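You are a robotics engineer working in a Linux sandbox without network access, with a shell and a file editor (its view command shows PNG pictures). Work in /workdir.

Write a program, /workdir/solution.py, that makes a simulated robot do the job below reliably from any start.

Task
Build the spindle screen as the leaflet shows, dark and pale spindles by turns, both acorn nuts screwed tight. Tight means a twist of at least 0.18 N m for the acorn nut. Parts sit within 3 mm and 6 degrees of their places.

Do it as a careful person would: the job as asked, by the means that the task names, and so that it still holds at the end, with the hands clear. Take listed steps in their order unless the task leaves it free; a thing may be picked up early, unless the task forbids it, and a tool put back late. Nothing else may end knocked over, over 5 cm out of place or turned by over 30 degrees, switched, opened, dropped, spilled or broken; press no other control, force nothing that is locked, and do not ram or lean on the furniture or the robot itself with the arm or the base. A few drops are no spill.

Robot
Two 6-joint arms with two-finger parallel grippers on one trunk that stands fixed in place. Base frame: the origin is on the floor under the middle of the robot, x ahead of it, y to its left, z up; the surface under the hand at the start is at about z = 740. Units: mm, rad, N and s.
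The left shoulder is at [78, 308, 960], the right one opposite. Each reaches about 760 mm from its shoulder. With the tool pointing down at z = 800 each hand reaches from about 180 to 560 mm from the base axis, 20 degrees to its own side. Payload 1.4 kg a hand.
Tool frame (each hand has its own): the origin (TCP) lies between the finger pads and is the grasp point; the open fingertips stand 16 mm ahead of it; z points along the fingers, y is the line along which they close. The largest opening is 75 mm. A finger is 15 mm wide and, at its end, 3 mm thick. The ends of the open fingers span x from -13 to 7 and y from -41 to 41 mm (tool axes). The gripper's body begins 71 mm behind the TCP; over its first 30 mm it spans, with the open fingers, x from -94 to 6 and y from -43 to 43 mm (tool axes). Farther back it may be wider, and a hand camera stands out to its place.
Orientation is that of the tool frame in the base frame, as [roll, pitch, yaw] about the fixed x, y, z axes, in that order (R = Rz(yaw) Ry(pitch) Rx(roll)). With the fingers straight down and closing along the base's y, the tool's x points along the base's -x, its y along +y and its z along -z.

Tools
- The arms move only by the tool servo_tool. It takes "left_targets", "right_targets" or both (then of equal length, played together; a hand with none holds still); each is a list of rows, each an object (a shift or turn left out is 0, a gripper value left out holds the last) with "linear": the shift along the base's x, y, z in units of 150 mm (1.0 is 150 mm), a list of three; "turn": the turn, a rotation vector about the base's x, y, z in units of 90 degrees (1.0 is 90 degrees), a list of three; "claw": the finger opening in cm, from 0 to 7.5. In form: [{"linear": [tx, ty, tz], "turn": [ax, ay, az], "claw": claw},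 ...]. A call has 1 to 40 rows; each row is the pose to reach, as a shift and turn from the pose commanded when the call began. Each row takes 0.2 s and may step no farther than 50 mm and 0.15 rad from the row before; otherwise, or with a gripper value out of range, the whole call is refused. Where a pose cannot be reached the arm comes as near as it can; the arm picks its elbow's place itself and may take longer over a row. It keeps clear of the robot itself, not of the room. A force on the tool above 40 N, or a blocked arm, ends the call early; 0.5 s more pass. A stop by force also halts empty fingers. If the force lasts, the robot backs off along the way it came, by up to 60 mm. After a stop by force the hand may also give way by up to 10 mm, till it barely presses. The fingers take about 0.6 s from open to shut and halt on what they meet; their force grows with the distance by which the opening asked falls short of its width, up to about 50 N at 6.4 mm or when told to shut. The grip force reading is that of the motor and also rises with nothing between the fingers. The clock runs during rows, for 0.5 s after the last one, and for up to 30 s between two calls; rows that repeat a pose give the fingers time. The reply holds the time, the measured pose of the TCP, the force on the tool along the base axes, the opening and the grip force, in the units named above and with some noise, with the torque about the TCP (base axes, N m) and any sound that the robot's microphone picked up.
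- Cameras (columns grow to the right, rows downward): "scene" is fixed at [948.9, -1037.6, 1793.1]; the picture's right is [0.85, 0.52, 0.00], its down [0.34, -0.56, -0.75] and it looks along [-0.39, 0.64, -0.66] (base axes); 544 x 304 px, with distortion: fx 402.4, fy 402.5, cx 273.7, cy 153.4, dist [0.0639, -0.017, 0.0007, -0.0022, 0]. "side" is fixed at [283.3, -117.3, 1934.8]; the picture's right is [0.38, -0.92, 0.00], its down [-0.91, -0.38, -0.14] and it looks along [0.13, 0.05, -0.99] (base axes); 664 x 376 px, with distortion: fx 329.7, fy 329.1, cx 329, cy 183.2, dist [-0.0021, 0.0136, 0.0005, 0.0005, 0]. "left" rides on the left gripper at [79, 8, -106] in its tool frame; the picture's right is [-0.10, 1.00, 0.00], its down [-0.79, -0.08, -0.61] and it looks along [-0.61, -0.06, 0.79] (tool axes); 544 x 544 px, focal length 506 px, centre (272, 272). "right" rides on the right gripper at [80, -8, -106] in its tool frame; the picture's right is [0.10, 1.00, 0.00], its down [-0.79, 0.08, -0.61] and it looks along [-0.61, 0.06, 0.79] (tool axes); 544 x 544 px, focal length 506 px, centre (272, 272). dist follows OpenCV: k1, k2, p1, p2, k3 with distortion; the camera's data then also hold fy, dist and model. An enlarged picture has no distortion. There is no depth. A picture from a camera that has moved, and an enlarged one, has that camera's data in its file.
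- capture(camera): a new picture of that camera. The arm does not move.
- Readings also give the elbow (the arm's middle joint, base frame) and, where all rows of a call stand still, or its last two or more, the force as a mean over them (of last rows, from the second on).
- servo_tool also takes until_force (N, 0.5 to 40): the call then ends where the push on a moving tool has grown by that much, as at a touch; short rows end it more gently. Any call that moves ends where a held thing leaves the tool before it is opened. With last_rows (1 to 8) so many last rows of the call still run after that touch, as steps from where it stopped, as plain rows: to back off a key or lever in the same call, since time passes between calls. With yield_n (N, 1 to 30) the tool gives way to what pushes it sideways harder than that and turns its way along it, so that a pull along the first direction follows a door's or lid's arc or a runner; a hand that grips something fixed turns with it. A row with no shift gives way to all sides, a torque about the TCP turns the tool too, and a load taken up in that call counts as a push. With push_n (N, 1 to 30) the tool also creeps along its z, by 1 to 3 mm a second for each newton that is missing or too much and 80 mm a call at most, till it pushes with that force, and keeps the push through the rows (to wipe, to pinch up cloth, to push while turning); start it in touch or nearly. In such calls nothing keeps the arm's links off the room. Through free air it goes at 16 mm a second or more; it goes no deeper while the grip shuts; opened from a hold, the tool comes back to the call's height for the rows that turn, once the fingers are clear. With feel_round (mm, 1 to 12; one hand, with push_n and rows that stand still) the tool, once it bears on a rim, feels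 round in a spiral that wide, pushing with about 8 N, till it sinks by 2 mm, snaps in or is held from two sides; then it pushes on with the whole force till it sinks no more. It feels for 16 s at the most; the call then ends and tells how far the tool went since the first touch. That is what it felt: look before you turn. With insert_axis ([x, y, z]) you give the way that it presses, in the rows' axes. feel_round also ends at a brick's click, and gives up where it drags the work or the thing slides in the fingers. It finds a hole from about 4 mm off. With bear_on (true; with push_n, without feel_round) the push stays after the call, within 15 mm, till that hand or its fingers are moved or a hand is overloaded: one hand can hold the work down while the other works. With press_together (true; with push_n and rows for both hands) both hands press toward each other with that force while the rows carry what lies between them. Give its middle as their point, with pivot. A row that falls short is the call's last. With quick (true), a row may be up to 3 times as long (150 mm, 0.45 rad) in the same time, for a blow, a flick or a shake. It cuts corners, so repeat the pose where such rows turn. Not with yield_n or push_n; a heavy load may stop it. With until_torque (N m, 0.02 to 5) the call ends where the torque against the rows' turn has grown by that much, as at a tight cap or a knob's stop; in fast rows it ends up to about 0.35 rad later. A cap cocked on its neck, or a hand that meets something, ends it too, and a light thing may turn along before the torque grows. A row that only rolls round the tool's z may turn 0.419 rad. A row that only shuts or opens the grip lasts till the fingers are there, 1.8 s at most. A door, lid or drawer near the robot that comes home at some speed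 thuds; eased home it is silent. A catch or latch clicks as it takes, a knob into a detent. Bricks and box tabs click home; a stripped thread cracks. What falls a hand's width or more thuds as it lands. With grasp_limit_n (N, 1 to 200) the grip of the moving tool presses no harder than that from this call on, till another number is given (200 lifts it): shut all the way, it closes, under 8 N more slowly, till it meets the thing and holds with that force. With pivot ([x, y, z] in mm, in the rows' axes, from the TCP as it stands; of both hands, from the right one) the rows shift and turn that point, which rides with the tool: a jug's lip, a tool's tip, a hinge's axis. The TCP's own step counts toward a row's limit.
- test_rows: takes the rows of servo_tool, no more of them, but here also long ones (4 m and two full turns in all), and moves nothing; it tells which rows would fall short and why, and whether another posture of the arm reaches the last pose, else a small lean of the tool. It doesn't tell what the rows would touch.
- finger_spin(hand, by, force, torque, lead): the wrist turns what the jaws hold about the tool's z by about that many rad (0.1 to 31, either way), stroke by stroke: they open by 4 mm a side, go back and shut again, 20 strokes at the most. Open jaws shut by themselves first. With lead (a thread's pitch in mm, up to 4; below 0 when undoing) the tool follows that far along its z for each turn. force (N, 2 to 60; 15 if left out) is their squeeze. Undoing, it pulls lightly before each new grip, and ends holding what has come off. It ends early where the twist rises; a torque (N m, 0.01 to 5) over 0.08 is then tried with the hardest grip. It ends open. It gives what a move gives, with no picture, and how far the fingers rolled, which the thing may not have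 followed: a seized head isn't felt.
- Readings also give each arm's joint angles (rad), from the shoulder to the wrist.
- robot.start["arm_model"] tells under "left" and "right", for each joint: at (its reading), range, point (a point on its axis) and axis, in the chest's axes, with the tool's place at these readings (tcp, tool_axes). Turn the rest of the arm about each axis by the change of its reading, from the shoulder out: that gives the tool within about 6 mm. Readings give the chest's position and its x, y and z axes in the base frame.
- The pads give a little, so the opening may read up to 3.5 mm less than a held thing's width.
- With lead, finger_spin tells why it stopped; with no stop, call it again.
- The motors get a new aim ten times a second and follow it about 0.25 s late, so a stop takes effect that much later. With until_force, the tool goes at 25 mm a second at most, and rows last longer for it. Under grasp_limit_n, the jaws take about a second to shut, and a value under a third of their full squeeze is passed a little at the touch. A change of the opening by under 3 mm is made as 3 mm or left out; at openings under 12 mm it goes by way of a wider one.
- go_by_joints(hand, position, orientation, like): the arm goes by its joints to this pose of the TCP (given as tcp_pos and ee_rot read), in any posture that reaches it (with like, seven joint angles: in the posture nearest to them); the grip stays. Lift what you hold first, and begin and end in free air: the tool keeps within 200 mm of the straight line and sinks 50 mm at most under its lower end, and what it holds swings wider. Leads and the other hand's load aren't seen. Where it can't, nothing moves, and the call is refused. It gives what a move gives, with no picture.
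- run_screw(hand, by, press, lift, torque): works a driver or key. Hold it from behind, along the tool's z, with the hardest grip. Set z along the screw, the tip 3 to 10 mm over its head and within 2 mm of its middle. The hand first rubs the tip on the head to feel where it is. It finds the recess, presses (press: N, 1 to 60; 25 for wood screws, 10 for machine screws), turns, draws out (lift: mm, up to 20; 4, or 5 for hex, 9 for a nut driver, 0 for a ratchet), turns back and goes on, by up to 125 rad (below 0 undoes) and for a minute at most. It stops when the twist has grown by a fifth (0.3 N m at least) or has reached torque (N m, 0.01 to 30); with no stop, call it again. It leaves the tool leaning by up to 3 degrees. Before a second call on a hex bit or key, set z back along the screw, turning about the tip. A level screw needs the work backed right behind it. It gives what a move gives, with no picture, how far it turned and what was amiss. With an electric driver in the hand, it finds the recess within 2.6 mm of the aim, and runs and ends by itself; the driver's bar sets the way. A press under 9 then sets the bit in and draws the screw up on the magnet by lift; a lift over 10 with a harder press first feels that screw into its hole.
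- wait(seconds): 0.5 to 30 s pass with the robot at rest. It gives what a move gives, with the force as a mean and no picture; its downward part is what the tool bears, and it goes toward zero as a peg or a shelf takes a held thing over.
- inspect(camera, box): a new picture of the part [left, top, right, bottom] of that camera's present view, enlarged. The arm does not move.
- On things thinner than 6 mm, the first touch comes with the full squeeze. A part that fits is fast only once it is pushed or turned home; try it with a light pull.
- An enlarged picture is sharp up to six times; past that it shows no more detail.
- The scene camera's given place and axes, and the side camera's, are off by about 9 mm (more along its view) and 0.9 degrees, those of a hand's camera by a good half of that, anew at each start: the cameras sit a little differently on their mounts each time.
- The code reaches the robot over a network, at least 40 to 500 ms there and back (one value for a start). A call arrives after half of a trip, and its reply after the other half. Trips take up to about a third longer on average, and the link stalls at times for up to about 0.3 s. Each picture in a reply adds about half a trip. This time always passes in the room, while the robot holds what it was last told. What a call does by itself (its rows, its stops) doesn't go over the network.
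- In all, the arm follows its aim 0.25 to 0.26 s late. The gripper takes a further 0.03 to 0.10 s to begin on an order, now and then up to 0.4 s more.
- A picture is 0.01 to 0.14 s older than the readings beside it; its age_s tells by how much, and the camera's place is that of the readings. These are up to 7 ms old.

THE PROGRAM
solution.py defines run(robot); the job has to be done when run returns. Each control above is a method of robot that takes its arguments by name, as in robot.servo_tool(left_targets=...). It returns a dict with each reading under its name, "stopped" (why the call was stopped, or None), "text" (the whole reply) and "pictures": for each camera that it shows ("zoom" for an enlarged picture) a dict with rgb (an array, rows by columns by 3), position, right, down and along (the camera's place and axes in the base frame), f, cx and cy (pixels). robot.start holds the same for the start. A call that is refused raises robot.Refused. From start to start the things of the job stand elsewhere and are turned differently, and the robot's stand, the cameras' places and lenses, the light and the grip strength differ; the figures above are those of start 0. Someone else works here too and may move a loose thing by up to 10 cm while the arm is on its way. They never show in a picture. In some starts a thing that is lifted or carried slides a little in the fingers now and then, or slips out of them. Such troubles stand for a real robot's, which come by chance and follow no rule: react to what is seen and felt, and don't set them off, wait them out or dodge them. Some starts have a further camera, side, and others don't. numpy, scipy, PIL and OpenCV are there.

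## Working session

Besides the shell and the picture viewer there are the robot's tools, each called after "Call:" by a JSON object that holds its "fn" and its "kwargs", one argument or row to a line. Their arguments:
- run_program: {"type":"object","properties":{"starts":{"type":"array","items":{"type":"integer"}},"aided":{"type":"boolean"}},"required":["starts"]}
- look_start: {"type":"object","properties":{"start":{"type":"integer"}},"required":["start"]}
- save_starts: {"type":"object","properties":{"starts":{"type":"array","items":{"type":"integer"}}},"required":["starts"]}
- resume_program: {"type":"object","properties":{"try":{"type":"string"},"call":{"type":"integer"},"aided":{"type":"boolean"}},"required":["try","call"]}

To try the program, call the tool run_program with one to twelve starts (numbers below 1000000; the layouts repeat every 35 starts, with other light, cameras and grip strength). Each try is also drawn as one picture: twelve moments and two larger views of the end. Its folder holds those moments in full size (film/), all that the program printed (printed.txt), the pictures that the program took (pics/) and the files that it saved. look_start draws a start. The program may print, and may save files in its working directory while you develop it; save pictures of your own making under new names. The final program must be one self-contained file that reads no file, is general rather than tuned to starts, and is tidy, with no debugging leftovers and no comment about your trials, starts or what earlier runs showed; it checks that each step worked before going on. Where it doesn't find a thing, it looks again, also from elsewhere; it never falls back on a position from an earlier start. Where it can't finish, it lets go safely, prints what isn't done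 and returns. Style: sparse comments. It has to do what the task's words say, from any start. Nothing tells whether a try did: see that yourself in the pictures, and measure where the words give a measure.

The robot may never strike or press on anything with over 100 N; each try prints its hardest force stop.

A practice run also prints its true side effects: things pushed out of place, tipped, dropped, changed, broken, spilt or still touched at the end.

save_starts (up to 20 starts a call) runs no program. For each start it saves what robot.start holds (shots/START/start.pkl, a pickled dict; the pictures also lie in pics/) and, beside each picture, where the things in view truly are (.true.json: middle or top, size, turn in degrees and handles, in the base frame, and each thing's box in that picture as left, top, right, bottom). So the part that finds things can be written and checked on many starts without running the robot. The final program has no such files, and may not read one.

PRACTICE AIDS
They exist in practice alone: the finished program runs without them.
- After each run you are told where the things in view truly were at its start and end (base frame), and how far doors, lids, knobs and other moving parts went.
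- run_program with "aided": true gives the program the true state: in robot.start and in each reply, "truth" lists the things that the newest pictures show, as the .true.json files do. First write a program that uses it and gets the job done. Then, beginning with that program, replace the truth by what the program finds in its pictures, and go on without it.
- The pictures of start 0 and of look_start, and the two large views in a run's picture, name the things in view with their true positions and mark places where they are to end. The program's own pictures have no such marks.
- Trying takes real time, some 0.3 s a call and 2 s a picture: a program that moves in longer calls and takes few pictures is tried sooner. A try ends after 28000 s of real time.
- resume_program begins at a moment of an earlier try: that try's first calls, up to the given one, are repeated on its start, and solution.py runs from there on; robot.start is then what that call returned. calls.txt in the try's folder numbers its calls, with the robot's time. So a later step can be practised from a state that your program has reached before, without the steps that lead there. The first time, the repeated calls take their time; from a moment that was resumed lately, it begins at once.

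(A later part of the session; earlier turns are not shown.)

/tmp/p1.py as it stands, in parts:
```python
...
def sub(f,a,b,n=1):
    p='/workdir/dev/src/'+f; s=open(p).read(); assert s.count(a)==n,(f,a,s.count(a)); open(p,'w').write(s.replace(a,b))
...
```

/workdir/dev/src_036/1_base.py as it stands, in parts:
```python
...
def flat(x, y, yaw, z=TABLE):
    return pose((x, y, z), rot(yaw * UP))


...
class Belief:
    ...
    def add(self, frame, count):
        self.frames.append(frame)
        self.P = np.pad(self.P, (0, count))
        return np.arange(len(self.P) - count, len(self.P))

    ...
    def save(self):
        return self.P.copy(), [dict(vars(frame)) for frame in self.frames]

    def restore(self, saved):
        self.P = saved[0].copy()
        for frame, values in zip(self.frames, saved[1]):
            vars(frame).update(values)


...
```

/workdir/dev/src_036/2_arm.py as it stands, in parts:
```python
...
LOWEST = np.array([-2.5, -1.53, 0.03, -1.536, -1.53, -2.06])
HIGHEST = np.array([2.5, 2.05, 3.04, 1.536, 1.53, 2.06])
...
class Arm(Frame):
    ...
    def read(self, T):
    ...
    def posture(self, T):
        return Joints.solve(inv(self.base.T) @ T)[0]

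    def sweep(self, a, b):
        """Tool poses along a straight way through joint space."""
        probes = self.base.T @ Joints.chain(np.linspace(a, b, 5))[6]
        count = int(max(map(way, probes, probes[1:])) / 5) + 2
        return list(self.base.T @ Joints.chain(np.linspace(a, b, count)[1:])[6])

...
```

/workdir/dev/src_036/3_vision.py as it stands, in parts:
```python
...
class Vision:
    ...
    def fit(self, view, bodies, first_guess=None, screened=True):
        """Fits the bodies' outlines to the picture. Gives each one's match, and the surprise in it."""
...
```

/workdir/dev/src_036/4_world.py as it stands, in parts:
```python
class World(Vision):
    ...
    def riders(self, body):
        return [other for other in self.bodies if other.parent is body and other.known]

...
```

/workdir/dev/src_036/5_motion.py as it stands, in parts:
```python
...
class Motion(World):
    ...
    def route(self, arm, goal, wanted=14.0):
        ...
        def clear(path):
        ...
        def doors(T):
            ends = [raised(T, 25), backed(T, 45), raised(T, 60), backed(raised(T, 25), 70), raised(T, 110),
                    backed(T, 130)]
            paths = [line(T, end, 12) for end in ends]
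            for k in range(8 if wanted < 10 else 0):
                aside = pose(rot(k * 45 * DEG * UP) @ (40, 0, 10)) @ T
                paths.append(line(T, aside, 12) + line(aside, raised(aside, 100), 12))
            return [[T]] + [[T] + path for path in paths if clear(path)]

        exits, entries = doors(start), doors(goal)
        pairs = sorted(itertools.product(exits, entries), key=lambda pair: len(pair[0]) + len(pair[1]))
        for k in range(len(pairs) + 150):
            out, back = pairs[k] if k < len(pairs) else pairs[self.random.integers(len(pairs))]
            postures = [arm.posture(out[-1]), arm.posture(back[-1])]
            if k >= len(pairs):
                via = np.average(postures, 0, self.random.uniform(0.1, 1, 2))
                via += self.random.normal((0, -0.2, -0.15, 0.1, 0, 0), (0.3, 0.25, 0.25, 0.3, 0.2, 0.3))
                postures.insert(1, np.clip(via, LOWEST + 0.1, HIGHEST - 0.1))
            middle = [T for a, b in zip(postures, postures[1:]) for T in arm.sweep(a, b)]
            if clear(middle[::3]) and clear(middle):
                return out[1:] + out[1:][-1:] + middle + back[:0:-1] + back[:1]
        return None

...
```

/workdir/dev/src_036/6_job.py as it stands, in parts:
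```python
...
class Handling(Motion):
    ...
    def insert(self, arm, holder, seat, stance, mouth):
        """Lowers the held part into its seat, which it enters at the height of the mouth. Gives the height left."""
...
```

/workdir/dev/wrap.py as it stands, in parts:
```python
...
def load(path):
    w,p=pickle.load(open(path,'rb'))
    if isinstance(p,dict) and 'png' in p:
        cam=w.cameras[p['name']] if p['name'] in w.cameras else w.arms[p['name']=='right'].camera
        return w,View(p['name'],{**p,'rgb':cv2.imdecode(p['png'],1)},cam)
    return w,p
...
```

```bash
cd /workdir; sed -n 470,920p dev/src/6_job.py
```

```text
        here = self.plinth.world()
        yaws = yaw_of(here) + wrap(np.arange(75, 106, 5) * DEG - yaw_of(here), np.pi)
        sites = np.array([flat(x, y, yaw) for x in range(360, 461, 10) for y in range(-120, 121, 15) for yaw in yaws])
        sites = sites[self.strain(sites) < -3]
        costs = np.maximum(self.strain(sites), -25) + 40 * np.abs(sites[:, 0, 0]) + [way(here, T) / 8 for T in sites]
        return self.best_path([[here] + between(here, T, 8) for T in sites], costs,
                              lambda k: {arm: ROD_X * arm.side * np.sign(sites[k][1, 0]) for arm in self.arms})

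    def plan_drag(self):
        """With one rod out of reach, the plinth is pulled by the other, and trails."""
        here = self.plinth.world()
        x = -ROD_X * np.sign(here[0, 0])
        paths, costs, arms = [], [], []
        for arm, end in itertools.product(self.arms, itertools.product(range(290, 470, 20), range(0, 280, 20))):
            path, tail = [here], apply(here, (-1.1 * x, 0, 0))
            for rod in np.linspace(apply(here, (x, 0, 0)), (end[0], end[1] * arm.side, TABLE), 13)[1:]:
                ahead = unit(rod - tail)
                tail = rod - 2.1 * ROD_X * ahead
                path.append(flat(*(rod - ROD_X * ahead)[:2], np.arctan2(ahead[1] * x, ahead[0] * x)))
            far = norm(apply(path[-1], (-x, 0, 0))[:2] - self.other(arm).foot[:2, 3])
            paths, costs, arms = paths + [path], costs + [max(far - 560, 0) + way(here, path[-1]) / 10], arms + [arm]
        return self.best_path(paths, np.array(costs), lambda k: {arms[k]: x})

    def bring_plinth(self, slack=8):
        for _ in range(6):
            if self.strain([self.plinth.world()])[0] < slack:
                return
            path, holds = self.plan_carry() or self.plan_drag() or (None, None)
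            if path is None:
                break
            note("MOVE", path[0][:2, 3], np.degrees(yaw_of(path[0])), path[-1][:2, 3], np.degrees(yaw_of(path[-1])), len(holds))
            self.clear_away(self.footprint(self.plinth, path) | Grid.grown(self.footprint(self.plinth, path[-1:]), 10))
            if way(self.plinth.world(), path[0]) < 15:
                self.carry(path, holds)
        raise Trouble("the plinth can't be brought within reach")

    def carry(self, path, holds):
        """Lifts the plinth a little by one rod or both, and takes it along the path."""
        for arm in self.arms:
            if arm not in holds:
                self.park(arm)
        for arm, grip in holds.items():
            self.make_way(arm, self.plinth.world() @ grip)
        for arm, grip in holds.items():
            self.close_in(arm, self.plinth, self.plinth.world() @ grip, 32, [])
        self.claw(holds, 0, grasp_limit_n=200)
        note("rods", [arm.opening for arm in holds], [arm.force for arm in holds])
        grips = {arm: inv(self.plinth.world()) @ arm.world() for arm in holds}
        done = all(abs(arm.opening - 9) < 4 for arm in holds)
        stages = [line(self.plinth.world(), raised(self.plinth.world(), 14), 5), [raised(T, 14) for T in path[1:]],
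                  line(raised(path[-1], 14), raised(path[-1], -1), 3)]
        for stage in stages:
            paths = {arm: [T @ grip for T in stage] for arm, grip in grips.items()}
            done = done and self.follow(paths, step=10, free=False)
            note("   carry", done, [fmt6(difference(stage[-1] @ grip, arm.world())) for arm, grip in grips.items()], [arm.force for arm in holds], [arm.opening for arm in holds])
        rods = [apply(arm.world() @ inv(grip), (0, 0, 0)) for arm, grip in grips.items()]
        first = next(iter(grips))
        yaw = yaw_of(first.world() @ inv(grips[first]))
        sd = spread(4, 0.05, 0.03, 1.5) * (1 if len(holds) == 2 else 4)
        self.plinth.put(None, flat(*np.mean(rods, 0)[:2], yaw), sd)
        self.claw(holds, 32)
        self.follow({arm: [self.door(arm, arm.world(), [], 32)] for arm in holds}, step=10)
        if not self.confirm(self.plinth):
            raise Trouble("the plinth is not where it was put", self.plinth)
        note("   now", self.plinth.at(), np.degrees(yaw_of(self.plinth.T)))

    def confirm(self, body):
        """Whether a part is where it is thought to be, or near there, seen from up to three sides."""
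        turns = (0, 0, -50, 50) if any(arm.held for arm in self.arms) else (0, 0, -50)
        for arm, turn in zip(2 * self.nearest_first(body.at()), turns):
            if self.look_at(arm, body.at(0, 0, 20), 300, turn * arm.side, 55).get(body):
                if not is_rail(body) or not self.may_have_fallen(body):
                    return True
                if self.lay(self.snap(arm), body, body.ground(), np.array([3, 5, 1.5 * DEG])):
                    return True
        return False

    def nearest_first(self, point):
        return sorted(self.arms, key=lambda arm: -arm.side * point[1])


# ---------------------------------------------------------------- the job

class Builder(Arranging):
    def survey(self):
        if not all(self.is_parked(arm) for arm in self.arms):
            lifted = {arm: tool_pose((*arm.world()[:2, 3], 1015), 0, 0.35) for arm in self.arms}
            self.follow({arm: [lifted[arm], self.rest_pose(arm)] for arm in self.arms}, step=30)
        for name in sorted(self.cameras, reverse=True):
            self.explore(self.zoom(name, corners((130, -600, TABLE), (780, 600, TABLE))))
        for arm in self.arms:
            racks = [rack.at() for rack in self.racks.values() if rack.known and rack.at()[1] * arm.side > 0]
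            self.look_at(arm, racks[0] if racks else np.array([480, 350 * arm.side, TABLE]), 300)
            self.look_at(arm, self.plinth.at(0, 0, 40) if self.plinth.known else np.array([520, 0, TABLE]), 330)
            self.look_at(arm, np.array([260, 0, TABLE]), 300, -50 * arm.side, 60)
            if self.plinth.known:
                self.look_at(arm, self.plinth.at(0, 0, 40), 220, -50 * arm.side, 35)
            for nut in self.nuts:
                if nut.known and self.nearest_first(nut.at())[0] is arm and not self.confirm(nut):
                    self.forget(nut)
            self.park(arm)
        self.find_missing()

    def find_missing(self):
        """Searches for the parts whose place is unknown: around where they were, then all over the table."""
        spots = [(x, y) for x in (290, 520, 200) for y in (0, 280, -280, 500, -500)]
        for body in [body for body in self.bodies if not body.known]:
            note("MISSING", body, body.at())
            near = [body.at()[:2]] * 2 if body.at()[2] else []
            for k, spot in enumerate(near + spots + spots):
                point = np.r_[spot, TABLE]
                if not body.known and k == 0:
                    for name in self.cameras:
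                        self.explore(self.zoom(name, point + corners((-300, -300, 0), (300, 300, 100))))
                if not body.known:
                    arm = self.nearest_first(point)[0]
                    arm = self.other(arm) if arm.held else arm
                    self.look_at(arm, point, 330, self.random.uniform(-50, 50), 65)
                if body.known and self.confirm(body):
                    break
                self.forget(body)
            else:
                raise Trouble(f"the {body.name} can't be found")
            note("FOUND", body, body.at())

    def fetch(self, bodies, site, rises):
        """Gets one of these parts into a hand that can bring it to the site. Gives the arm and its pose there."""
        loose = "spindle" not in bodies[0].name
        for body in bodies:
            if body.fallen() and not any(arm.held for arm in self.arms):
                self.stow(body)
        for attempt in range(4):
            # Where the only grip is a cramped one, the part is first moved to a freer place.
            enough = 2.0 if loose and attempt == 0 and self.failures < 3 else 0.0
            arm = next((arm for arm in self.arms if arm.held), None)
            if arm is None and (choice := self.plan(bodies, site, rises, enough)):
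                self.take(*choice)
                arm = choice[0]
            if arm and arm.held in bodies and (stance := self.target(arm, site, rises)) is not None:
                return arm, stance
            if arm:
                self.put_back(arm)
            elif is_rail(bodies[0]) and bodies[0].at()[0] < 232:
                self.draw_out(bodies[0])
            elif loose:
                self.stow(bodies[0], toward=site)
        raise Trouble(f"no hand can bring the {bodies[0].name} to its place")

    def put_back(self, arm):
        body = arm.held
        if "spindle" not in body.name:
            return self.stow(body)
        for rack, (x, y) in itertools.product(self.racks.values(), SLOTS):
            seat = pose((x, y, PIN))
            if rack.known and all(way(pose(other.T[:3, 3]), seat) > 9 for other in self.riders(rack)):
                if (stance := self.target(arm, rack.world() @ seat, (0, 30))) is not None:
                    return self.stand(arm, rack, seat, stance)
        raise Trouble(f"there is no place for the {body.name}")

    def stand(self, arm, holder, seat, stance):
        spindle = arm.held
        self.insert(arm, holder, seat, stance, PIN)
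        self.jostle(holder)
        self.let_go(arm, holder, seat, self.SEATED)
        there = self.look(arm)
        note("stands", there.get(spindle), spindle.T[:3, 3] - seat[:3, 3], np.degrees(tilt_of(spindle.T)))
        if not there.get(spindle) or not self.sits(spindle, seat):
            raise Trouble(f"the {spindle.name} does not stand in its hole", spindle)

    @staticmethod
    def sits(body, seat):
        off = apply(body.T, ends(body)) - apply(seat, ends(body))
        return np.abs(off[:, 2]).max() < 2.5 and tilt_of(body.T) < 5 * DEG

    def fill(self, holder, seat, shade):
        there = [spindle for spindle in self.riders(holder) if norm(spindle.T[:2, 3] - seat[:2, 3]) < 9]
        if there and self.sits(there[0], seat):
            return
        spare = [spindle for spindle in self.spindles if shade in spindle.name and spindle.root() is not self.plinth]
        arm, stance = self.fetch(there or spare, holder.world() @ seat, (0, 30))
        self.stand(arm, holder, seat, stance)

    def check_row(self, holder, places):
        """Sees that all spindles of a row still stand, and fills any gap."""
        for seat, shade in places:
            self.fill(holder, seat, shade)
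        unseen = [body for body in self.riders(holder) if body in self.spindles]
        for arm in 2 * (self.arms[::-1] if self.is_parked(self.arms[0]) else self.arms):
            middle = np.mean([spindle.at(0, 0, 40) for spindle in unseen], 0)
            there = self.look_at(arm, middle, 330, self.random.uniform(-20, 20), 35)
            unseen = [spindle for spindle in unseen if not there.get(spindle)]
            note("ROW", len(unseen))
            if not unseen:
                return
        raise Trouble(f"a {unseen[0].name} is missing from its row", unseen[0])

    def fit_rail(self, rail, level):
        seat, mouth = pose(level * UP), ROD_TOP - level
        if rail.parent is self.plinth and self.sits(rail, seat):
            return
        arm, stance = self.fetch([rail], self.plinth.world() @ seat, (0, mouth / 2, mouth + 20))
        height = max(self.insert(arm, self.plinth, seat, stance, mouth), 0)
        self.jostle(self.plinth)
        sd = np.array([0.5, 0.5, 3 + height / 2, 0.5 * DEG, (1 + height / 12) * DEG, 0.15 * DEG])
        self.let_go(arm, self.plinth, raised(seat, height / 2), sd)
        helper = self.other(arm)
        seen = [self.look_at(helper, rail.at() + (0, aside * helper.side, 0), distance, 0, 25).get(rail)
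                for aside, distance in ((0, 330), (130, 220))]
        note("lies", height, seen, difference(seat, rail.T))
        if not any(seen) or not self.sits(rail, seat):
            raise Trouble(f"the {rail.name} is not down on the spindles", rail)

    def nut_on(self, x):
        return next((nut for nut in self.nuts if nut.parent is self.plinth and abs(nut.T[0, 3] - x) < 9), None)

    def fit_nut(self, x):
        """Sets a nut on its rod and runs it down. Tightened alone, it would lever the rail's other end up."""
        seat = pose((x, 0, THREAD_START))
        if self.nut_on(x) is None:
            spare = [nut for nut in self.nuts if nut.parent is not self.plinth]
            side = self.plinth.at(x, 0, 0) - self.plinth.at()
            spare.sort(key=lambda nut: (not isinstance(nut.parent, Arm), -nut.at() @ side))
            arm, stance = self.fetch(spare[:1 + self.failures], self.plinth.world() @ seat, (0, 25))
            self.insert(arm, self.plinth, raised(seat, -2), stance, ROD_TOP - THREAD_START + 2)
            self.let_go(arm, self.plinth, seat, spread(0.3, 0.5, 1, 0))
        nut = self.nut_on(x)
        for _ in range(3):
            if self.measure_nut(nut) < NUT_HOME + 2.0:
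                return
            self.screw(nut, NUT_HOME + 1.0)
        raise Trouble("the nut does not go down the thread", nut)

    def measure_nut(self, nut):
        nut.loosen(spread(0.1, 1.5, 0.3, 0))
        arm = self.nearest_first(nut.at())[0]
        looks = [self.look_at(arm, nut.at(), 200, turn, 20) for turn in (-20, 20) if nut.T[2, 3] < THREAD_START - 2]
        note("nut", [there.get(nut) for there in looks], nut.T[:3, 3].round(2).tolist(), difference(pose(UPPER_LEVEL * UP), self.inlaid.T))
        if looks and not any(there.get(nut) for there in looks):
            raise Trouble("the nut is not on its rod", nut)
        return nut.T[2, 3]

    def tighten(self):
        """Makes one nut snug, then tightens both by turns till neither goes on any more."""
        for k, x in enumerate(itertools.islice(itertools.cycle((ROD_X, -ROD_X)), 7)):
            if self.nut_on(x) is None:
                self.fit_nut(x)
            turned = self.screw(self.nut_on(x), snug=k == 0)
            note("TIGHT", x, np.degrees(turned))
            if k >= 2 and turned < 45 * DEG:
                return
        raise Trouble("the nuts do not stay tight")

    @staticmethod
    def nut_grip(nut, heading, lean, lower=0.0):
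        return tool_pose(nut.at() + (15.5 + 3 * lean - lower) * UP, heading, lean) @ pose(-PAD_MIDDLE)

    def plan_strokes(self, arm, nut):
        """The lean of the hand and the headings, clockwise, through which it can turn the nut."""
        headings, options = arm.bearing(nut.at()) + np.arange(115, -116, -5) * DEG, []
        for lean in np.arange(10, 41, 10) * DEG:
            poses = np.array([self.nut_grip(nut, h, lean, nut.T[2, 3] - NUT_HOME) for h in headings])
            fine = self.worth(arm, poses, NUT_OPENING, [nut], (0, 12)) > 1.5
            runs = [(min(len(list(itertools.takewhile(bool, fine[k:]))), 34), -abs(k - 6), k) for k in range(len(fine))]
            count, _, k = max(runs)
            options.append((count - 10 * lean, lean, headings[k:k + count]))
        _, lean, arc = max(options, key=lambda option: option[0])
        if len(arc) < 8:
            raise Trouble("there is no room to turn the nut")
        return lean, arc

    def screw(self, nut, height=None, snug=False):
        """Turns a nut, stroke by stroke, down to a height or else till it is snug or tight. Gives the angle turned."""
        arm = self.nearest_first(nut.at())[0]
        lean, arc = self.plan_strokes(arm, nut)
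        note("SCREW", np.degrees(lean), len(arc))
        grip, middle = partial(self.nut_grip, nut, lean=lean), arc[len(arc) // 2]

        def heading():
            return middle + wrap(yaw_of(arm.world()) + np.pi - middle)

        def swing(to):
            headings = np.linspace(heading(), to, int(abs(to - heading()) / 0.25) + 2)[1:]
            if not self.follow({arm: [grip(h) for h in headings]}, NUT_OPENING, 60, quick=True):
                raise Trouble("the hand was stopped at the nut", nut)

        self.make_way(arm, grip(middle))
        self.close_in(arm, nut, grip(middle), NUT_OPENING, [nut])
        # A moderate grip slips before the thread can be harmed; where it slips too soon, the full one is used.
        turned, tight, firm = 0.0, False, self.failures > 0
        for count in range(1, 30 if height else 12):
            left = (nut.T[2, 3] - height) / PITCH * 2 * np.pi if height else np.inf
            if tight or left < 0.4:
                break
            swing(arc[0])
            self.settle(arm, grip(arc[0]), 2.0, 2)
            span = min(arc[0] - arc[-1], left)
            angles = np.linspace(0, span, int(span / 0.125) + 2)[1:]
            lead = PITCH / (2 * np.pi) * (4 if nut.T[2, 3] > THREAD_START - 0.7 else 1)
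            done = self.follow({arm: [grip(arc[0] - a, lower=lead * a) for a in angles]}, 0, 29, False,
                               grasp_limit_n=200 if firm else 40, until_torque=0.2 if snug else 0.33)
            note("   stroke", done, turned / 6.28, arm.opening, arm.twist, arm.force, np.degrees(arc[0] - heading()))
            if abs(arm.opening - 26) > 4:
                self.claw([arm], NUT_OPENING)
                raise Trouble("the nut is not between the fingers", nut)
            angle = max(arc[0] - heading(), 0)
            turned += angle
            nut.T = raised(nut.T, -PITCH * angle / (2 * np.pi))
            nut.loosen(spread(0, 0.2, 0, 0))
            if done and nut.T[2, 3] > NUT_HOME + 1.5:
                arm.free_twists.append(arm.twist)
            if not done or self.net_twist(arm) > 0.28:
                tight, firm = snug or self.resists(arm), True
            firm = firm or count > 4 and not height
            if count % 3 == 0:
                swing(middle)
                self.jostle(nut)
                self.look(arm)
                note("   look", nut.T[:3, 3].round(2).tolist())
        swing(middle)
        self.jostle(nut)
        self.follow({arm: [self.door(arm, arm.world(), [nut], NUT_OPENING)]}, step=10)
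        if not tight and not height:
            raise Trouble("the nut does not get tight", nut)
        return turned

    @staticmethod
    def net_twist(arm):
        """The twist on the nut, less the wrist's friction as it showed while the nut ran free."""
        return arm.twist - np.percentile(arm.free_twists, 80)

    def resists(self, arm):
        """Winds the wrist up against a held nut. Gives whether it bore well over the twist that counts as tight."""
        most, opening = 0.0, arm.opening
        for angle in [4.5] + [2.5] * 12:
            self.send({arm: [shifted(arm.command, np.r_[0, 0, 0, -angle * DEG * UP])] * 3})
            most = max(most, self.net_twist(arm))
            note("   proof", arm.twist, self.net_twist(arm), arm.force, arm.opening)
            if most > TIGHT + 0.14 or self.net_twist(arm) < most - 0.08 or abs(arm.opening - opening) > 1.5:
                break
        return most > TIGHT + 0.09

    def steps(self):
        yield "finding the parts", self.survey
        yield "bringing the plinth within reach", self.bring_plinth
        storeys = [("lower", self.plinth, PLINTH_TOP, ("dark", "pale"), self.pierced, LOWER_LEVEL),
                   ("upper", self.pierced, RAIL_HEIGHT, ("pale", "dark"), self.inlaid, UPPER_LEVEL)]
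        for row, holder, top, shades, rail, level in storeys:
            places = [(pose((x, 0, top - PIN)), shades[k % 2]) for k, x in enumerate(HOLES)]
            for k in (0, 6, 2, 4, 1, 3, 5):
                yield f"spindle {k + 1} of the {row} row", partial(self.fill, holder, *places[k])
            yield f"checking the {row} row", partial(self.check_row, holder, places)
            yield f"the {rail.name}", partial(self.fit_rail, rail, level)
        yield "the first nut", partial(self.fit_nut, -ROD_X)
        yield "the second nut", partial(self.fit_nut, ROD_X)
        yield "tightening the nuts", self.tighten
        yield "checking the screen", self.check_screen
        yield "clearing the hands", self.stand_clear

    def check_screen(self):
        for body in self.nuts + [self.inlaid]:
            body.loosen(spread(0.1, 1, 0.3, 0))
        seen = set()
        for arm, (aside, distance) in itertools.product(self.arms, ((0, 330), (150, 220))):
            point = self.plinth.at(0, 0, 130 + aside / 3) + (0, aside * arm.side, 0)
            there = self.look_at(arm, point, distance, -12 * self.failures, 22)
            seen |= {body for body in there if there[body]}
        places = {self.pierced: LOWER_LEVEL, self.inlaid: UPPER_LEVEL, self.nuts[0]: NUT_HOME, self.nuts[1]: NUT_HOME}
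        note("CHECK", [nut.T[2, 3].round(2) for nut in self.nuts], difference(pose(UPPER_LEVEL * UP), self.inlaid.T), difference(pose(LOWER_LEVEL * UP), self.pierced.T))
        for body in self.spindles + list(places):
            if body not in seen or body in places and not self.sits(body, pose(places[body] * UP)):
                raise Trouble(f"the {body.name} is not seen in its place")

    def give_up(self):
        """Puts down what the hands hold, in its place if that can be done, and takes them away."""
        for arm in self.arms:
            with suppress(Exception):
                if arm.held:
                    self.put_back(arm)
        for arm in self.arms:
            with suppress(Exception):
                if arm.held:
                    self.lower_to_rest(arm)
                    self.let_go(arm, None, arm.held.world(), self.STANDING)
        with suppress(Exception):
            self.stand_clear()

    def lower_to_rest(self, arm):
        self.nudge(arm, -4 * UP)
        idle = arm.force[2]
        for _ in range(90):
            if arm.held.at()[2] > TABLE - 2 and arm.force[2] - idle < 8:
                self.nudge(arm, -4 * UP)

    def recover(self, trouble):
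        for arm in self.arms:
            if arm.held and (self.failures % 2 == 0 or getattr(trouble, "suspect", None) is arm.held):
                self.put_back(arm)
        self.stand_clear()
        suspect = getattr(trouble, "suspect", None)
        for body in dict.fromkeys([suspect.root(), suspect]) if suspect else ():
            if body.present() and not isinstance(body.parent, Arm) and not self.confirm(body):
                self.forget(body)
        # A trouble that keeps coming back may lie in a part that was mistaken.
        for body in [self.pierced, self.inlaid, *self.nuts] if self.failures == 3 else ():
            if body.known and body.parent is None:
                self.forget(body)
        self.find_missing()
        for rail in 3 * [self.pierced, self.inlaid]:
            if rail.fallen() and not any(arm.held for arm in self.arms):
                self.tip_up(rail)
        if self.riders(self.plinth) and not any(arm.held for arm in self.arms):
            self.bring_plinth(slack=30)

    def persist(self, step):
        """Does a step, sorting out what went wrong between tries."""
        trouble, self.dead_ends = None, []
        for self.failures in range(7):
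            try:
                if trouble:
                    self.recover(trouble)
                return step()
            except Exception as error:
                print(f"Trouble: {error}.")
                note("TROUBLE", repr(error), "" if isinstance(error, Trouble) else __import__("traceback").format_exc())
                trouble = error
        raise Trouble(str(trouble))


def run(robot):
    builder = Builder(robot)
    steps = list(builder.steps())
    for k, (name, step) in enumerate(steps):
        try:
            builder.persist(step)
        except Trouble as trouble:
            builder.give_up()
            print(f"Stopped at {name}: {trouble}. Not done: {', '.join(name for name, _ in steps[k:])}.")
            return
    print("The screen is built and both nuts are tight.")


def fmt6(v):
    return v[:3].round(1).tolist(), np.degrees(v[3:]).round(1).tolist()


def note(*values):
    pass
```

```bash
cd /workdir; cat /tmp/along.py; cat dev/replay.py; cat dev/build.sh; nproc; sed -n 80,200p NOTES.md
```

```text
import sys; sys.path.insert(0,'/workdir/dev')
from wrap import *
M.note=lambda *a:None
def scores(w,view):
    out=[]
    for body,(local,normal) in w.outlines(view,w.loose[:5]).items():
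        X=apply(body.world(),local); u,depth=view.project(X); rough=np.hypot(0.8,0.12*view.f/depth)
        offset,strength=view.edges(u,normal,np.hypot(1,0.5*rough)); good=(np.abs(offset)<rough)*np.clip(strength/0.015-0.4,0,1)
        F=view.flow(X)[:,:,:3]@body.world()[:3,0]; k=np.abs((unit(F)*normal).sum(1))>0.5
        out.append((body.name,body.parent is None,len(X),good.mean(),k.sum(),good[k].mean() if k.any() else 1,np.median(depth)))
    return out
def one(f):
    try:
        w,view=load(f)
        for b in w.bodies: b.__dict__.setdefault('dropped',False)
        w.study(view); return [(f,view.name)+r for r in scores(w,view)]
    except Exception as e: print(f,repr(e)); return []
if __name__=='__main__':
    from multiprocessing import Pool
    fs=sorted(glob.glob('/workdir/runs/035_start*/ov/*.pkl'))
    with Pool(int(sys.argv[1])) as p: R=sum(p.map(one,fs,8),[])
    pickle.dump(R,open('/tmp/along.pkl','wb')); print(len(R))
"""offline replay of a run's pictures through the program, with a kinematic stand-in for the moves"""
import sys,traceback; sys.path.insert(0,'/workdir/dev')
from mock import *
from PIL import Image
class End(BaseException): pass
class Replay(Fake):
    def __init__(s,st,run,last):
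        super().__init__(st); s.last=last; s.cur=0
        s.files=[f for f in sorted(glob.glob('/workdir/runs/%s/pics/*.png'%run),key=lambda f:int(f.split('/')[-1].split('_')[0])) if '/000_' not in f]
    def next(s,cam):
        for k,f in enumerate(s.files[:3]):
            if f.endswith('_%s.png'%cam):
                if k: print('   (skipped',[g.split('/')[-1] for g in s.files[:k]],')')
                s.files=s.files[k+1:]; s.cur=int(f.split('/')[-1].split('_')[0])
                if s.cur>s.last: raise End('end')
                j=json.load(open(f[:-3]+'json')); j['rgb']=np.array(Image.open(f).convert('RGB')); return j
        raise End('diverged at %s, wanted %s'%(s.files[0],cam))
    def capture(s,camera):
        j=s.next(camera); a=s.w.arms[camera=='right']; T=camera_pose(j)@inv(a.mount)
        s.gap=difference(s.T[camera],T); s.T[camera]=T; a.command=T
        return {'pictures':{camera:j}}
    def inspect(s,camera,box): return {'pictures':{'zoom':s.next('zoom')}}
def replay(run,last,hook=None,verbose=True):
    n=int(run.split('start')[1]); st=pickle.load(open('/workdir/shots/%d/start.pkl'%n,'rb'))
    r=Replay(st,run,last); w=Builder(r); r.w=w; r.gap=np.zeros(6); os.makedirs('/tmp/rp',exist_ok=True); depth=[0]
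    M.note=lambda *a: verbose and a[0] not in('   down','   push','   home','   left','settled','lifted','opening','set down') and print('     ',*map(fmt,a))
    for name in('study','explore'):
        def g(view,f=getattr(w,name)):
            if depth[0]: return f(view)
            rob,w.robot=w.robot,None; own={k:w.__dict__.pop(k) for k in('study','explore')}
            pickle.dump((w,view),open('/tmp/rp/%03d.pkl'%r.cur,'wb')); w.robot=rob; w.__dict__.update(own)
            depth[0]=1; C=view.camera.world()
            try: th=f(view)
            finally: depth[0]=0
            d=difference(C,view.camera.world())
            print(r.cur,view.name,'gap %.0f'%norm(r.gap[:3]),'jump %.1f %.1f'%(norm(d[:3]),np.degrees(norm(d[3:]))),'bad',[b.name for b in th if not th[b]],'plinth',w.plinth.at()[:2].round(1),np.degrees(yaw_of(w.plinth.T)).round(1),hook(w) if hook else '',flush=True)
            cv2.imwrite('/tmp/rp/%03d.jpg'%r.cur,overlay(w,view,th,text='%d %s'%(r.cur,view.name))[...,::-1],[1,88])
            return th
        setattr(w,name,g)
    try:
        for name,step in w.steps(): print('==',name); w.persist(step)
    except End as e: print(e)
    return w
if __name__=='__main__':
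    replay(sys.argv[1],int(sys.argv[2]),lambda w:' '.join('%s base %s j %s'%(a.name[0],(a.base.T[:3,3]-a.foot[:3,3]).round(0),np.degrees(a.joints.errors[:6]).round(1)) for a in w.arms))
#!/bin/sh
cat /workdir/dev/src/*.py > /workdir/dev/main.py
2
```

```bash
cd /workdir; sh dev/build.sh; ls runs/035_start1271/ov | head -3; ls runs/035_start*/ov/*.pkl | wc -l; (cd /tmp; OMP_NUM_THREADS=1 OPENBLAS_NUM_THREADS=1 nohup python /tmp/along.py 2 > /tmp/along.log 2>&1 &) ; cat dev/wrap.py; cat dev/mock.py; cat dev/final.py
```

```text
001.jpg
001.pkl
002.jpg
2122
"""dev wrapper: logging, overlays, checkpoints"""
import sys,os,copy,traceback,io; sys.path.insert(0,'/workdir/dev')
from util import *
import main as M
class Rec:
    def __init__(s,robot): s.r=robot; s.start=robot.start; s.Refused=robot.Refused; s.n=0; s.t=0; s.truth=None
    def __getattr__(s,name):
        f=getattr(s.r,name)
        def g(**k):
            s.n+=1; r=f(**k); s.t=r.get('time',s.t); s.truth=r.get('truth') or s.truth
            if r.get('stopped') or 'short by' in r['text'] or name not in('servo_tool','capture','inspect','test_rows'): note('!!',name,r.get('stopped'),[l for l in r['text'].split('\n') if not l.startswith(('left_','right_','chest','time'))])
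            elif any(x in r['text'] for x in('thud','click','crack','sound','heard')): note('SOUND',[l for l in r['text'].split('\n') if not l.startswith(('left_','right_','chest','time'))])
            return r
        return g
REC=None; LOG=None; T0=time.time(); NP=[0]
def fmt(v):
    if isinstance(v,(float,np.floating)): return '%.2f'%v
    if isinstance(v,np.ndarray) and v.shape==(6,): return '%s %s'%(v[:3].round(1),np.degrees(v[3:]).round(1))
    if isinstance(v,np.ndarray): return str(v.round(1))
    if isinstance(v,Body): return v.name
    return str(v)
def note(*a):
    line='[%d %.0fs] '%(REC.n if REC else 0,REC.t if REC else 0)+' '.join(fmt(v) for v in a)
    if LOG: LOG.write(line+'\n'); LOG.flush()
    else: print(line)
M.note=note
def dump(w,path,extra=None):
    r=w.robot; w.robot=None; wide=w.wide
    try: pickle.dump((w,extra),open(path,'wb'))
    finally: w.robot=r
def slim(view):
    return dict(name=view.name,png=cv2.imencode('.png',view.rgb)[1],f=view.f,cx=view.centre[0],cy=view.centre[1])
def load(path):
    w,p=pickle.load(open(path,'rb'))
    if isinstance(p,dict) and 'png' in p:
        cam=w.cameras[p['name']] if p['name'] in w.cameras else w.arms[p['name']=='right'].camera
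        return w,View(p['name'],{**p,'rgb':cv2.imdecode(p['png'],1)},cam)
    return w,p
def instrument(keep=True):
    os.makedirs('ov',exist_ok=True); depth=[0]
    def wrapm(name):
        f=getattr(World,name)
        def g(w,view,*a,**k):
            if depth[0]: return f(w,view,*a,**k)
            NP[0]+=1; n=NP[0]; t=time.process_time()
            if keep: dump(w,'ov/%03d.pkl'%n,slim(view))
            C=view.camera.world(); depth[0]=1
            try: th=f(w,view,*a,**k)
            finally: depth[0]=0
            d=difference(C,view.camera.world())
            note('  pic',n,view.name,name,'%.1fs'%(time.process_time()-t),'jump %.1f %.1f'%(np.linalg.norm(d[:3]),np.degrees(np.linalg.norm(d[3:]))),'n',len(th),'bad',[b.name for b in th if not th[b]])
            cv2.imwrite('ov/%03d.jpg'%n,overlay(w,view,th,text='%d %s'%(n,view.name))[...,::-1],[1,88])
            return th
        setattr(World,name,g)
    wrapm('study'); wrapm('explore')
def begin(robot,keep=True,resume=None):
    global REC,LOG
    REC=Rec(robot); LOG=open('log.txt','w'); instrument(keep)
    if resume:
        w,n=pickle.load(open(resume,'rb')); w.robot=REC; REC.n=n
        for a in w.arms: a.update(robot.start); a.__dict__.setdefault("calibrated",True)
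    else: w=M.Builder(REC)
    return w
def checkpoint(w,name):
    dump(w,'ck_%s.pkl'%name,REC.n); note('CHECKPOINT',name,REC.n)
def guarded(f):
    try: f()
    except Exception: note('CRASH',traceback.format_exc()); print(traceback.format_exc()[-600:])
    note('END real %.0fs cpu %.0fs'%(time.time()-T0,time.process_time()))
"""kinematic mock: perfect vision, no forces; checks the planning on all layouts"""
import sys,traceback; sys.path.insert(0,'/workdir/dev')
from util import *
LAY=pickle.load(open('/workdir/dev/lay.pkl','rb'))
VERB=[False]
class Fake:
    class Refused(Exception): pass
    def __init__(s,st):
        s.start=st; s.t=0; s.n=0; s.pics=0; s.T={a:pose(st[a+'_tcp_pos'],Rotation.from_euler('xyz',st[a+'_ee_rot']).as_matrix()) for a in('left','right')}; s.o={'left':75,'right':75}; s.tw=0; s.turn=0; s.shut={}; s.tight=0
    def servo_tool(s,**k):
        s.n+=1; s.t+=0.8; s.tw=0; rows=0
        for a in s.w.arms:
            R=k.get(a.name+'_targets')
            if not R: continue
            assert len(R)<=40; rows=len(R); prev=np.zeros(6); T0=s.T[a.name]; P=T0
            for r in R:
                c=np.r_[np.array(r['linear'])*150,np.array(r['turn'])*np.pi/2]; T=shifted(T0,c); d=difference(P,T); P=T; m=3 if k.get('quick') else 1
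                if norm(d[:3])>50*m or norm(d[3:])>0.15*m: raise s.Refused('row %s'%d)
                if 'claw' in r:
                    o=r['claw']*10
                    if o==0 and s.shut.get(a.name): o=s.o[a.name]
                    elif o==0:
                        o=0; p=a.world()[:3,3]
                        if min(x.distance(apply(inv(s.w.plinth.world()),p[None]))[0] for x in s.w.plinth.solids[2:])<3 and p[2]<TABLE+180: o=9
                        else:
                            b=min([b for b in s.w.bodies if b.name in GRIPS],key=lambda b:min(x.distance(apply(inv(b.world()),p[None]))[0] for x in b.solids))
                            if min(x.distance(apply(inv(b.world()),p[None]))[0] for x in b.solids)<6: o=GRIPS[b.name].width-1
                    s.o[a.name]=o; s.shut[a.name]=r['claw']==0
            s.T[a.name]=P
            s.tw=0.5*s.tight
        s.t+=0.2*rows
        out={'stopped':None,'text':''}
        for a,T in s.T.items(): out.update({a+'_tcp_pos':T[:3,3],a+'_ee_rot':Rotation.from_matrix(T[:3,:3]).as_euler('xyz'),a+'_opening':s.o[a],a+'_wrist_force':[0,0,0],a+'_gripper_force':40*bool(s.shut.get(a)),a+'_moment':[0,0,s.tw]})
        return out
class Mock(Builder):
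    def snap(s,arm): s.robot.pics+=1; s.robot.t+=0.4; return None
    def zoom(s,*a): return None
    def calibrate_camera(s,*a): return True
    def study(s,v): return {b:True for b in s.bodies if b.known}
    explore=study
    def lay(s,v,b,*a): return {b:True}
    def screw(s,nut,height=None,snug=False):
        s.robot.tight=not height
        super().screw(nut,height,snug); return 0
def make(s,seed=0):
    st=pickle.load(open('/workdir/shots/%d/start.pkl'%s,'rb')); r=Fake(st); w=Mock(r); r.w=w; TP=truth(s); L=LAY[s]
    for b in w.loose[:5]: b.put(None,flat(*TP[b.name][:2,3],yaw_of(TP[b.name])),np.zeros(6)+1e-3)
    nuts=[n for n in L['nuts']]
    w.bare=np.zeros(Grid.SHAPE,bool); X=Grid.points(0); w.bare=(X[...,0]>L['edge'])&(abs(X[...,1])<600)&(X[...,0]<L['edge']+620)
    rg=np.random.default_rng(seed)
    for k,n in enumerate(w.nuts):
        if k<len(nuts): n.put(None,flat(*nuts[k],0),np.zeros(6)+1e-3)
        else:
            free=w.free_table(w.loose)
            while True:
                p=np.array([rg.uniform(L['edge']+40,440),-np.sign(nuts[0][1])*rg.uniform(150,400),TABLE])
                if Grid.read(free,p)>45: break
            n.put(None,flat(*p[:2],0),np.zeros(6)+1e-3)
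    return w
def fmt(v):
    if isinstance(v,(float,np.floating)): return '%.1f'%v
    if isinstance(v,np.ndarray): return str(v.round(0))
    if isinstance(v,Body): return v.name
    return str(v)
def go(s,verbose=False,until=None):
    w=make(s); t=time.process_time(); ev=[]; cur=['']
    def note(*a):
        if verbose: print('[%d %.0f %.0f]'%(w.robot.n,w.robot.t,time.process_time()-t),*map(fmt,a))
        if a[0] in('TROUBLE','MOVE','STOW','SHOVE','NO WAY','STOPPED','MISSED') or a[0]=='plan' and a[2]<2: ev.append(cur[0][:18]+': '+' '.join(map(fmt,a)))
    M.note=note
    try:
        for name,step in w.steps():
            cur[0]=name
            if name==until: return w
            if verbose: print('==',name)
            w.persist(step)
        res='ok'
    except Trouble as e: res='FAIL %s: %s'%(name,e)
    except Exception: res='CRASH '+traceback.format_exc()
    print('start',s,res,'calls',w.robot.n,'pics',w.robot.pics,'t %.0f cpu %.0f'%(w.robot.t,time.process_time()-t)); print('\n'.join('     '+e[:150] for e in ev[:14]),flush=True)
    return w
if __name__=='__main__':
    v='-v' in sys.argv
    for s in sys.argv[1:]:
        if s!='-v': go(int(s),v)
"""dev/main.py -> dev/clean.py without the logging"""
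import re,ast
s=open('/workdir/dev/main.py').read()
s=s[:s.index('\n\ndef fmt6')]
a=s.index('\n    def doubt('); s=s[:a]+s[s.index('\n\nclass Body'):]
lines=[l for l in s.split('\n') if not re.match(r'\s*note\(',l) and not l.endswith('# DEV')]
s='\n'.join(lines).rstrip()+'\n'
ast.parse(s); assert 'note(' not in s
open('/workdir/dev/clean.py','w').write(s)
print(len(lines),'lines; long:',[(k+1,len(l)) for k,l in enumerate(lines) if len(l)>120])
```

```bash
cd /workdir; cat > /tmp/p21.py <<'EOF'
exec(open('/tmp/p1.py').read().split("sub('1_base.py'")[0])
sub('5_motion.py','''        exits, entries = doors(start), doors(goal)
        pairs = sorted(itertools.product(exits, entries), key=lambda pair: len(pair[0]) + len(pair[1]))
        for k in range(len(pairs) + 150):
            out, back = pairs[k] if k < len(pairs) else pairs[self.random.integers(len(pairs))]
            postures = [arm.posture(out[-1]), arm.posture(back[-1])]
            if k >= len(pairs):
                via = np.average(postures, 0, self.random.uniform(0.1, 1, 2))
                via += self.random.normal((0, -0.2, -0.15, 0.1, 0, 0), (0.3, 0.25, 0.25, 0.3, 0.2, 0.3))
                postures.insert(1, np.clip(via, LOWEST + 0.1, HIGHEST - 0.1))
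            middle = [T for a, b in zip(postures, postures[1:]) for T in arm.sweep(a, b)]
            if clear(middle[::3]) and clear(middle):
''','''        def legs(out, back, detour=False):
            postures = [arm.posture(out[-1]), arm.posture(back[-1])]
            if detour:
                via = np.average(postures, 0, self.random.uniform(0.1, 1, 2))
                via += self.random.normal((0, -0.2, -0.15, 0.1, 0, 0), (0.3, 0.25, 0.25, 0.3, 0.2, 0.3))
                postures.insert(1, np.clip(via, LOWEST + 0.1, HIGHEST - 0.1))
            return out, [T for a, b in zip(postures, postures[1:]) for T in arm.sweep(a, b)], back

        def size(paths):
            return sum(map(len, paths))

        def shortest_first():
            pairs = sorted(itertools.product(doors(start), doors(goal)), key=size)
            yield from itertools.starmap(legs, pairs)
            yield from sorted((legs(*pairs[k], True) for k in self.random.integers(len(pairs), size=150)), key=size)

        for out, middle, back in shortest_first():
            if clear(middle[::3]) and clear(middle):
''')
EOF
python /tmp/p21.py; cat /tmp/p1.py | head -12; ls /tmp/rp | head -30; cat dev/util.py | head -60
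```

```text
import re
def sub(f,a,b,n=1):
    p='/workdir/dev/src/'+f; s=open(p).read(); assert s.count(a)==n,(f,a,s.count(a)); open(p,'w').write(s.replace(a,b))
sub('1_base.py','import itertools\nfrom functools','import itertools\nfrom contextlib import suppress\nfrom functools')
sub('2_arm.py','''        self.reading, self.opening, self.held = None, None, None
        self.note(start)''','''        self.reading, self.opening, self.held, self.calibrated = None, None, None, False
        self.update(start)''')
sub('2_arm.py','    def note(self, reply):','    def update(self, reply):')
sub('2_arm.py','''        self.read(pose(reply[self.name + "_tcp_pos"], Rotation.from_euler("xyz", reply[self.name + "_ee_rot"]).as_matrix()))''',
'''        self.squeeze = reply[self.name + "_gripper_force"]
        R = Rotation.from_euler("xyz", reply[self.name + "_ee_rot"]).as_matrix()
        self.read(pose(reply[self.name + "_tcp_pos"], R))''')
002.jpg
002.pkl
003.jpg
003.pkl
007.jpg
007.pkl
010.jpg
010.pkl
012.jpg
012.pkl
015.jpg
015.pkl
019.jpg
019.pkl
023.jpg
023.pkl
026.jpg
026.pkl
029.jpg
029.pkl
031.jpg
031.pkl
036.jpg
036.pkl
043.jpg
043.pkl
045.jpg
045.pkl
051.jpg
051.pkl
import os; os.environ['OMP_NUM_THREADS']='1'; os.environ['OPENBLAS_NUM_THREADS']='1'
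import sys,pickle,json,glob,time; sys.path.insert(0,'/workdir/dev')
import main as M; from main import *
from show import sheet,lab,plot
cv2.setNumThreads(1)
np.set_printoptions(precision=2,suppress=True,linewidth=170)
def truth(s):
    import calib
    tr={}
    for f in glob.glob(f'/workdir/shots/{s%35}/pics/*.true.json'):
        for t in json.load(open(f))['things']: tr[(t['name'],tuple(t['centre']))]=t
    T=calib.truth_poses(list(tr.values()))
    return {'plinth':T['screen plinth'],'pierced rail':T['pierced rail'],'inlaid rail':T['inlaid rail'],'dark rack':T['ball spindle'],'pale rack':T['bobbin spindle']}
def undist(p):
    if 'dist' not in p: return p
    K=np.array([[p['f'],0,p['cx']-.5],[0,p['fy'],p['cy']-.5],[0,0,1]]); K2=K.copy(); K2[1,1]=p['f']
    return {**p,'rgb':cv2.undistort(p['rgb'],K,np.array(p['dist']),None,K2)}
def overlay(w,view,there=None,z=1,text='',bodies=None,screened=True):
    im=cv2.resize((255*(view.rgb/255.)**0.75).astype(np.uint8),None,fx=z,fy=z,interpolation=cv2.INTER_CUBIC)
    for b,(X,n) in w.outlines(view,bodies or w.bodies,screened).items():
        col=(0,255,0) if there is None or there.get(b) else (255,0,255)
        for p in view.project(apply(b.world(),X))[0]: cv2.circle(im,(int((p[0]*z-.5)*16),int((p[1]*z-.5)*16)),10,col,-1,cv2.LINE_AA,4)
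    cv2.putText(im,str(text),(4,16),0,0.55,(255,255,0),1,cv2.LINE_AA); return im
def classes(c):
    im=np.zeros(Grid.SHAPE+(3,),np.uint8)
    for k,col in(('table',(40,60,160)),('red',(220,40,40)),('yellow',(230,220,40)),('bright',(255,255,255))): im[c[k]]=col
    return np.ascontiguousarray(im[::-1,::-1])
```

```bash
cd /workdir; cat > /tmp/flip.py <<'EOF'
import sys; sys.path.insert(0,'/workdir/dev')
from wrap import *
M.note=lambda *a:None
def turn_round(b):
    b.T=b.T@flat(0,0,np.pi,0); k=b.slots[[0,1,3,4]]; b.belief.P[k]*=-1; b.belief.P[:,k]*=-1
def both(w,view,tag):
    for rack in w.racks.values():
        if not rack.known: continue
        out=[]
        for _ in range(2):
            sv=w.belief.save(); m,s=w.fit(view,w.bodies)
            sp=[m[b][0] for b in w.riders(rack) if b in m]
            out.append('rack %.2f/%3d sp %.2f/%d all %.2f surprise %5.1f'%(*m.get(rack,(0,0)),np.mean(sp) if sp else 0,len(sp),np.mean([x for x,_ in m.values()] or [0]),s))
            w.belief.restore(sv); turn_round(rack)
        if not out[0].startswith('rack 0.00/  0 sp 0.00/0'): print(tag,view.name,rack.name,' | '.join(out),flush=True)
if __name__=='__main__':
    for n in (7,10,12,15,19,23,26,29):
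        w,view=pickle.load(open('/tmp/rp/%03d.pkl'%n,'rb')); both(w,view,'1305/%d'%n)
    for d in sorted(glob.glob('/workdir/runs/035_start*')):
        seen=set()
        for f in sorted(glob.glob(d+'/ov/*.pkl'))[:12]:
            w,view=load(f)
            if view.name in('left','right') and view.name not in seen:
                seen.add(view.name); both(w,view,f[-15:])
EOF
time python /tmp/flip.py; cat /tmp/along.log
```

```text
1305/7 left dark rack rack 0.99/119 sp 0.97/7 all 0.96 surprise   2.0 | rack 0.61/120 sp 0.87/7 all 0.68 surprise  13.4
1305/10 left pale rack rack 1.00/ 11 sp 0.16/1 all 0.77 surprise   1.0 | rack 0.91/ 11 sp 0.00/0 all 0.94 surprise   0.9
1305/15 left pale rack rack 0.82/ 22 sp 0.22/2 all 0.53 surprise   5.1 | rack 0.89/ 21 sp 0.92/2 all 0.91 surprise   3.4
1305/19 left dark rack rack 1.00/ 65 sp 0.99/5 all 0.97 surprise   4.5 | rack 0.80/ 71 sp 0.14/4 all 0.57 surprise   4.3
1305/23 right pale rack rack 0.62/117 sp 0.76/7 all 0.75 surprise  16.1 | rack 1.00/110 sp 0.89/7 all 0.90 surprise   2.7
1239/ov/003.pkl left dark rack rack 1.00/138 sp 0.99/7 all 0.99 surprise   4.1 | rack 0.55/115 sp 0.87/7 all 0.76 surprise  43.1
1239/ov/008.pkl right pale rack rack 0.97/138 sp 0.84/7 all 0.86 surprise   3.3 | rack 0.55/128 sp 0.75/7 all 0.71 surprise  15.1
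1271/ov/003.pkl left dark rack rack 1.00/119 sp 0.97/7 all 0.96 surprise   3.3 | rack 0.66/119 sp 0.97/6 all 0.84 surprise  10.6
1271/ov/008.pkl right pale rack rack 1.00/103 sp 0.84/7 all 0.87 surprise   4.0 | rack 0.52/120 sp 0.39/7 all 0.39 surprise  31.4
1273/ov/003.pkl left dark rack rack 1.00/110 sp 0.97/7 all 0.98 surprise  10.2 | rack 0.65/112 sp 0.88/7 all 0.85 surprise  21.4
1273/ov/008.pkl right pale rack rack 1.00/116 sp 0.84/7 all 0.88 surprise  11.8 | rack 0.41/124 sp 0.56/7 all 0.55 surprise  21.8
1275/ov/003.pkl left dark rack rack 1.00/104 sp 0.97/7 all 0.97 surprise  14.1 | rack 0.64/111 sp 0.70/7 all 0.64 surprise  74.2
1275/ov/008.pkl right pale rack rack 1.00/117 sp 0.89/7 all 0.90 surprise   5.1 | rack 0.71/106 sp 0.76/7 all 0.76 surprise  19.3
1276/ov/003.pkl left dark rack rack 0.99/105 sp 0.96/7 all 0.94 surprise   5.6 | rack 0.62/107 sp 0.81/7 all 0.75 surprise  51.1
1276/ov/008.pkl right pale rack rack 1.00/114 sp 0.80/7 all 0.82 surprise   7.6 | rack 0.59/129 sp 0.70/7 all 0.68 surprise  19.5
1277/ov/003.pkl left dark rack rack 0.99/129 sp 0.97/7 all 0.97 surprise   5.8 | rack 0.57/127 sp 0.86/7 all 0.73 surprise  14.0
1277/ov/007.pkl right pale rack rack 1.00/120 sp 0.78/7 all 0.83 surprise  18.7 | rack 0.62/134 sp 0.74/7 all 0.68 surprise  29.0
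1280/ov/003.pkl left dark rack rack 1.00/114 sp 0.98/7 all 0.98 surprise  23.9 | rack 0.21/109 sp 0.67/7 all 0.61 surprise  67.8
1280/ov/008.pkl right pale rack rack 1.00/106 sp 0.85/7 all 0.90 surprise   6.2 | rack 0.72/110 sp 0.78/7 all 0.77 surprise  13.0
1281/ov/003.pkl left dark rack rack 1.00/118 sp 0.97/7 all 0.98 surprise   2.1 | rack 0.65/121 sp 0.85/7 all 0.68 surprise   8.6
1281/ov/008.pkl right pale rack rack 1.00/108 sp 0.89/7 all 0.92 surprise  22.4 | rack 0.61/109 sp 0.76/7 all 0.69 surprise  32.7
1282/ov/003.pkl left dark rack rack 1.00/116 sp 0.98/7 all 0.97 surprise  11.2 | rack 0.62/103 sp 0.67/7 all 0.59 surprise  67.6
1282/ov/008.pkl right pale rack rack 1.00/106 sp 0.90/7 all 0.91 surprise  18.8 | rack 0.64/107 sp 0.90/6 all 0.77 surprise  39.1
1283/ov/003.pkl left dark rack rack 1.00/103 sp 0.99/7 all 0.99 surprise   8.1 | rack 0.64/106 sp 0.85/7 all 0.75 surprise  18.9
1283/ov/008.pkl right pale rack rack 1.00/101 sp 0.92/7 all 0.93 surprise   5.5 | rack 0.64/115 sp 0.92/6 all 0.69 surprise  25.3
1285/ov/003.pkl left dark rack rack 1.00/104 sp 0.98/7 all 0.98 surprise  17.8 | rack 0.45/114 sp 0.67/7 all 0.58 surprise  37.0
1285/ov/008.pkl right pale rack rack 0.99/111 sp 0.88/7 all 0.90 surprise   5.1 | rack 0.69/118 sp 0.77/7 all 0.76 surprise  13.1
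1287/ov/003.pkl left dark rack rack 1.00/102 sp 0.97/7 all 0.98 surprise   5.8 | rack 0.67/111 sp 0.86/7 all 0.72 surprise  11.8
1287/ov/008.pkl right pale rack rack 0.99/110 sp 0.89/7 all 0.92 surprise   3.0 | rack 0.67/118 sp 0.79/7 all 0.77 surprise  15.5
real	1m25.147s
user	0m53.189s
sys	0m3.615s
```

```bash
sleep 420; cat /tmp/along.log; ps aux | grep along | head -4
```

```text
5067
agent    17260  0.0  0.0   4320  2684 ?        S    14:40   0:00 grep along
```

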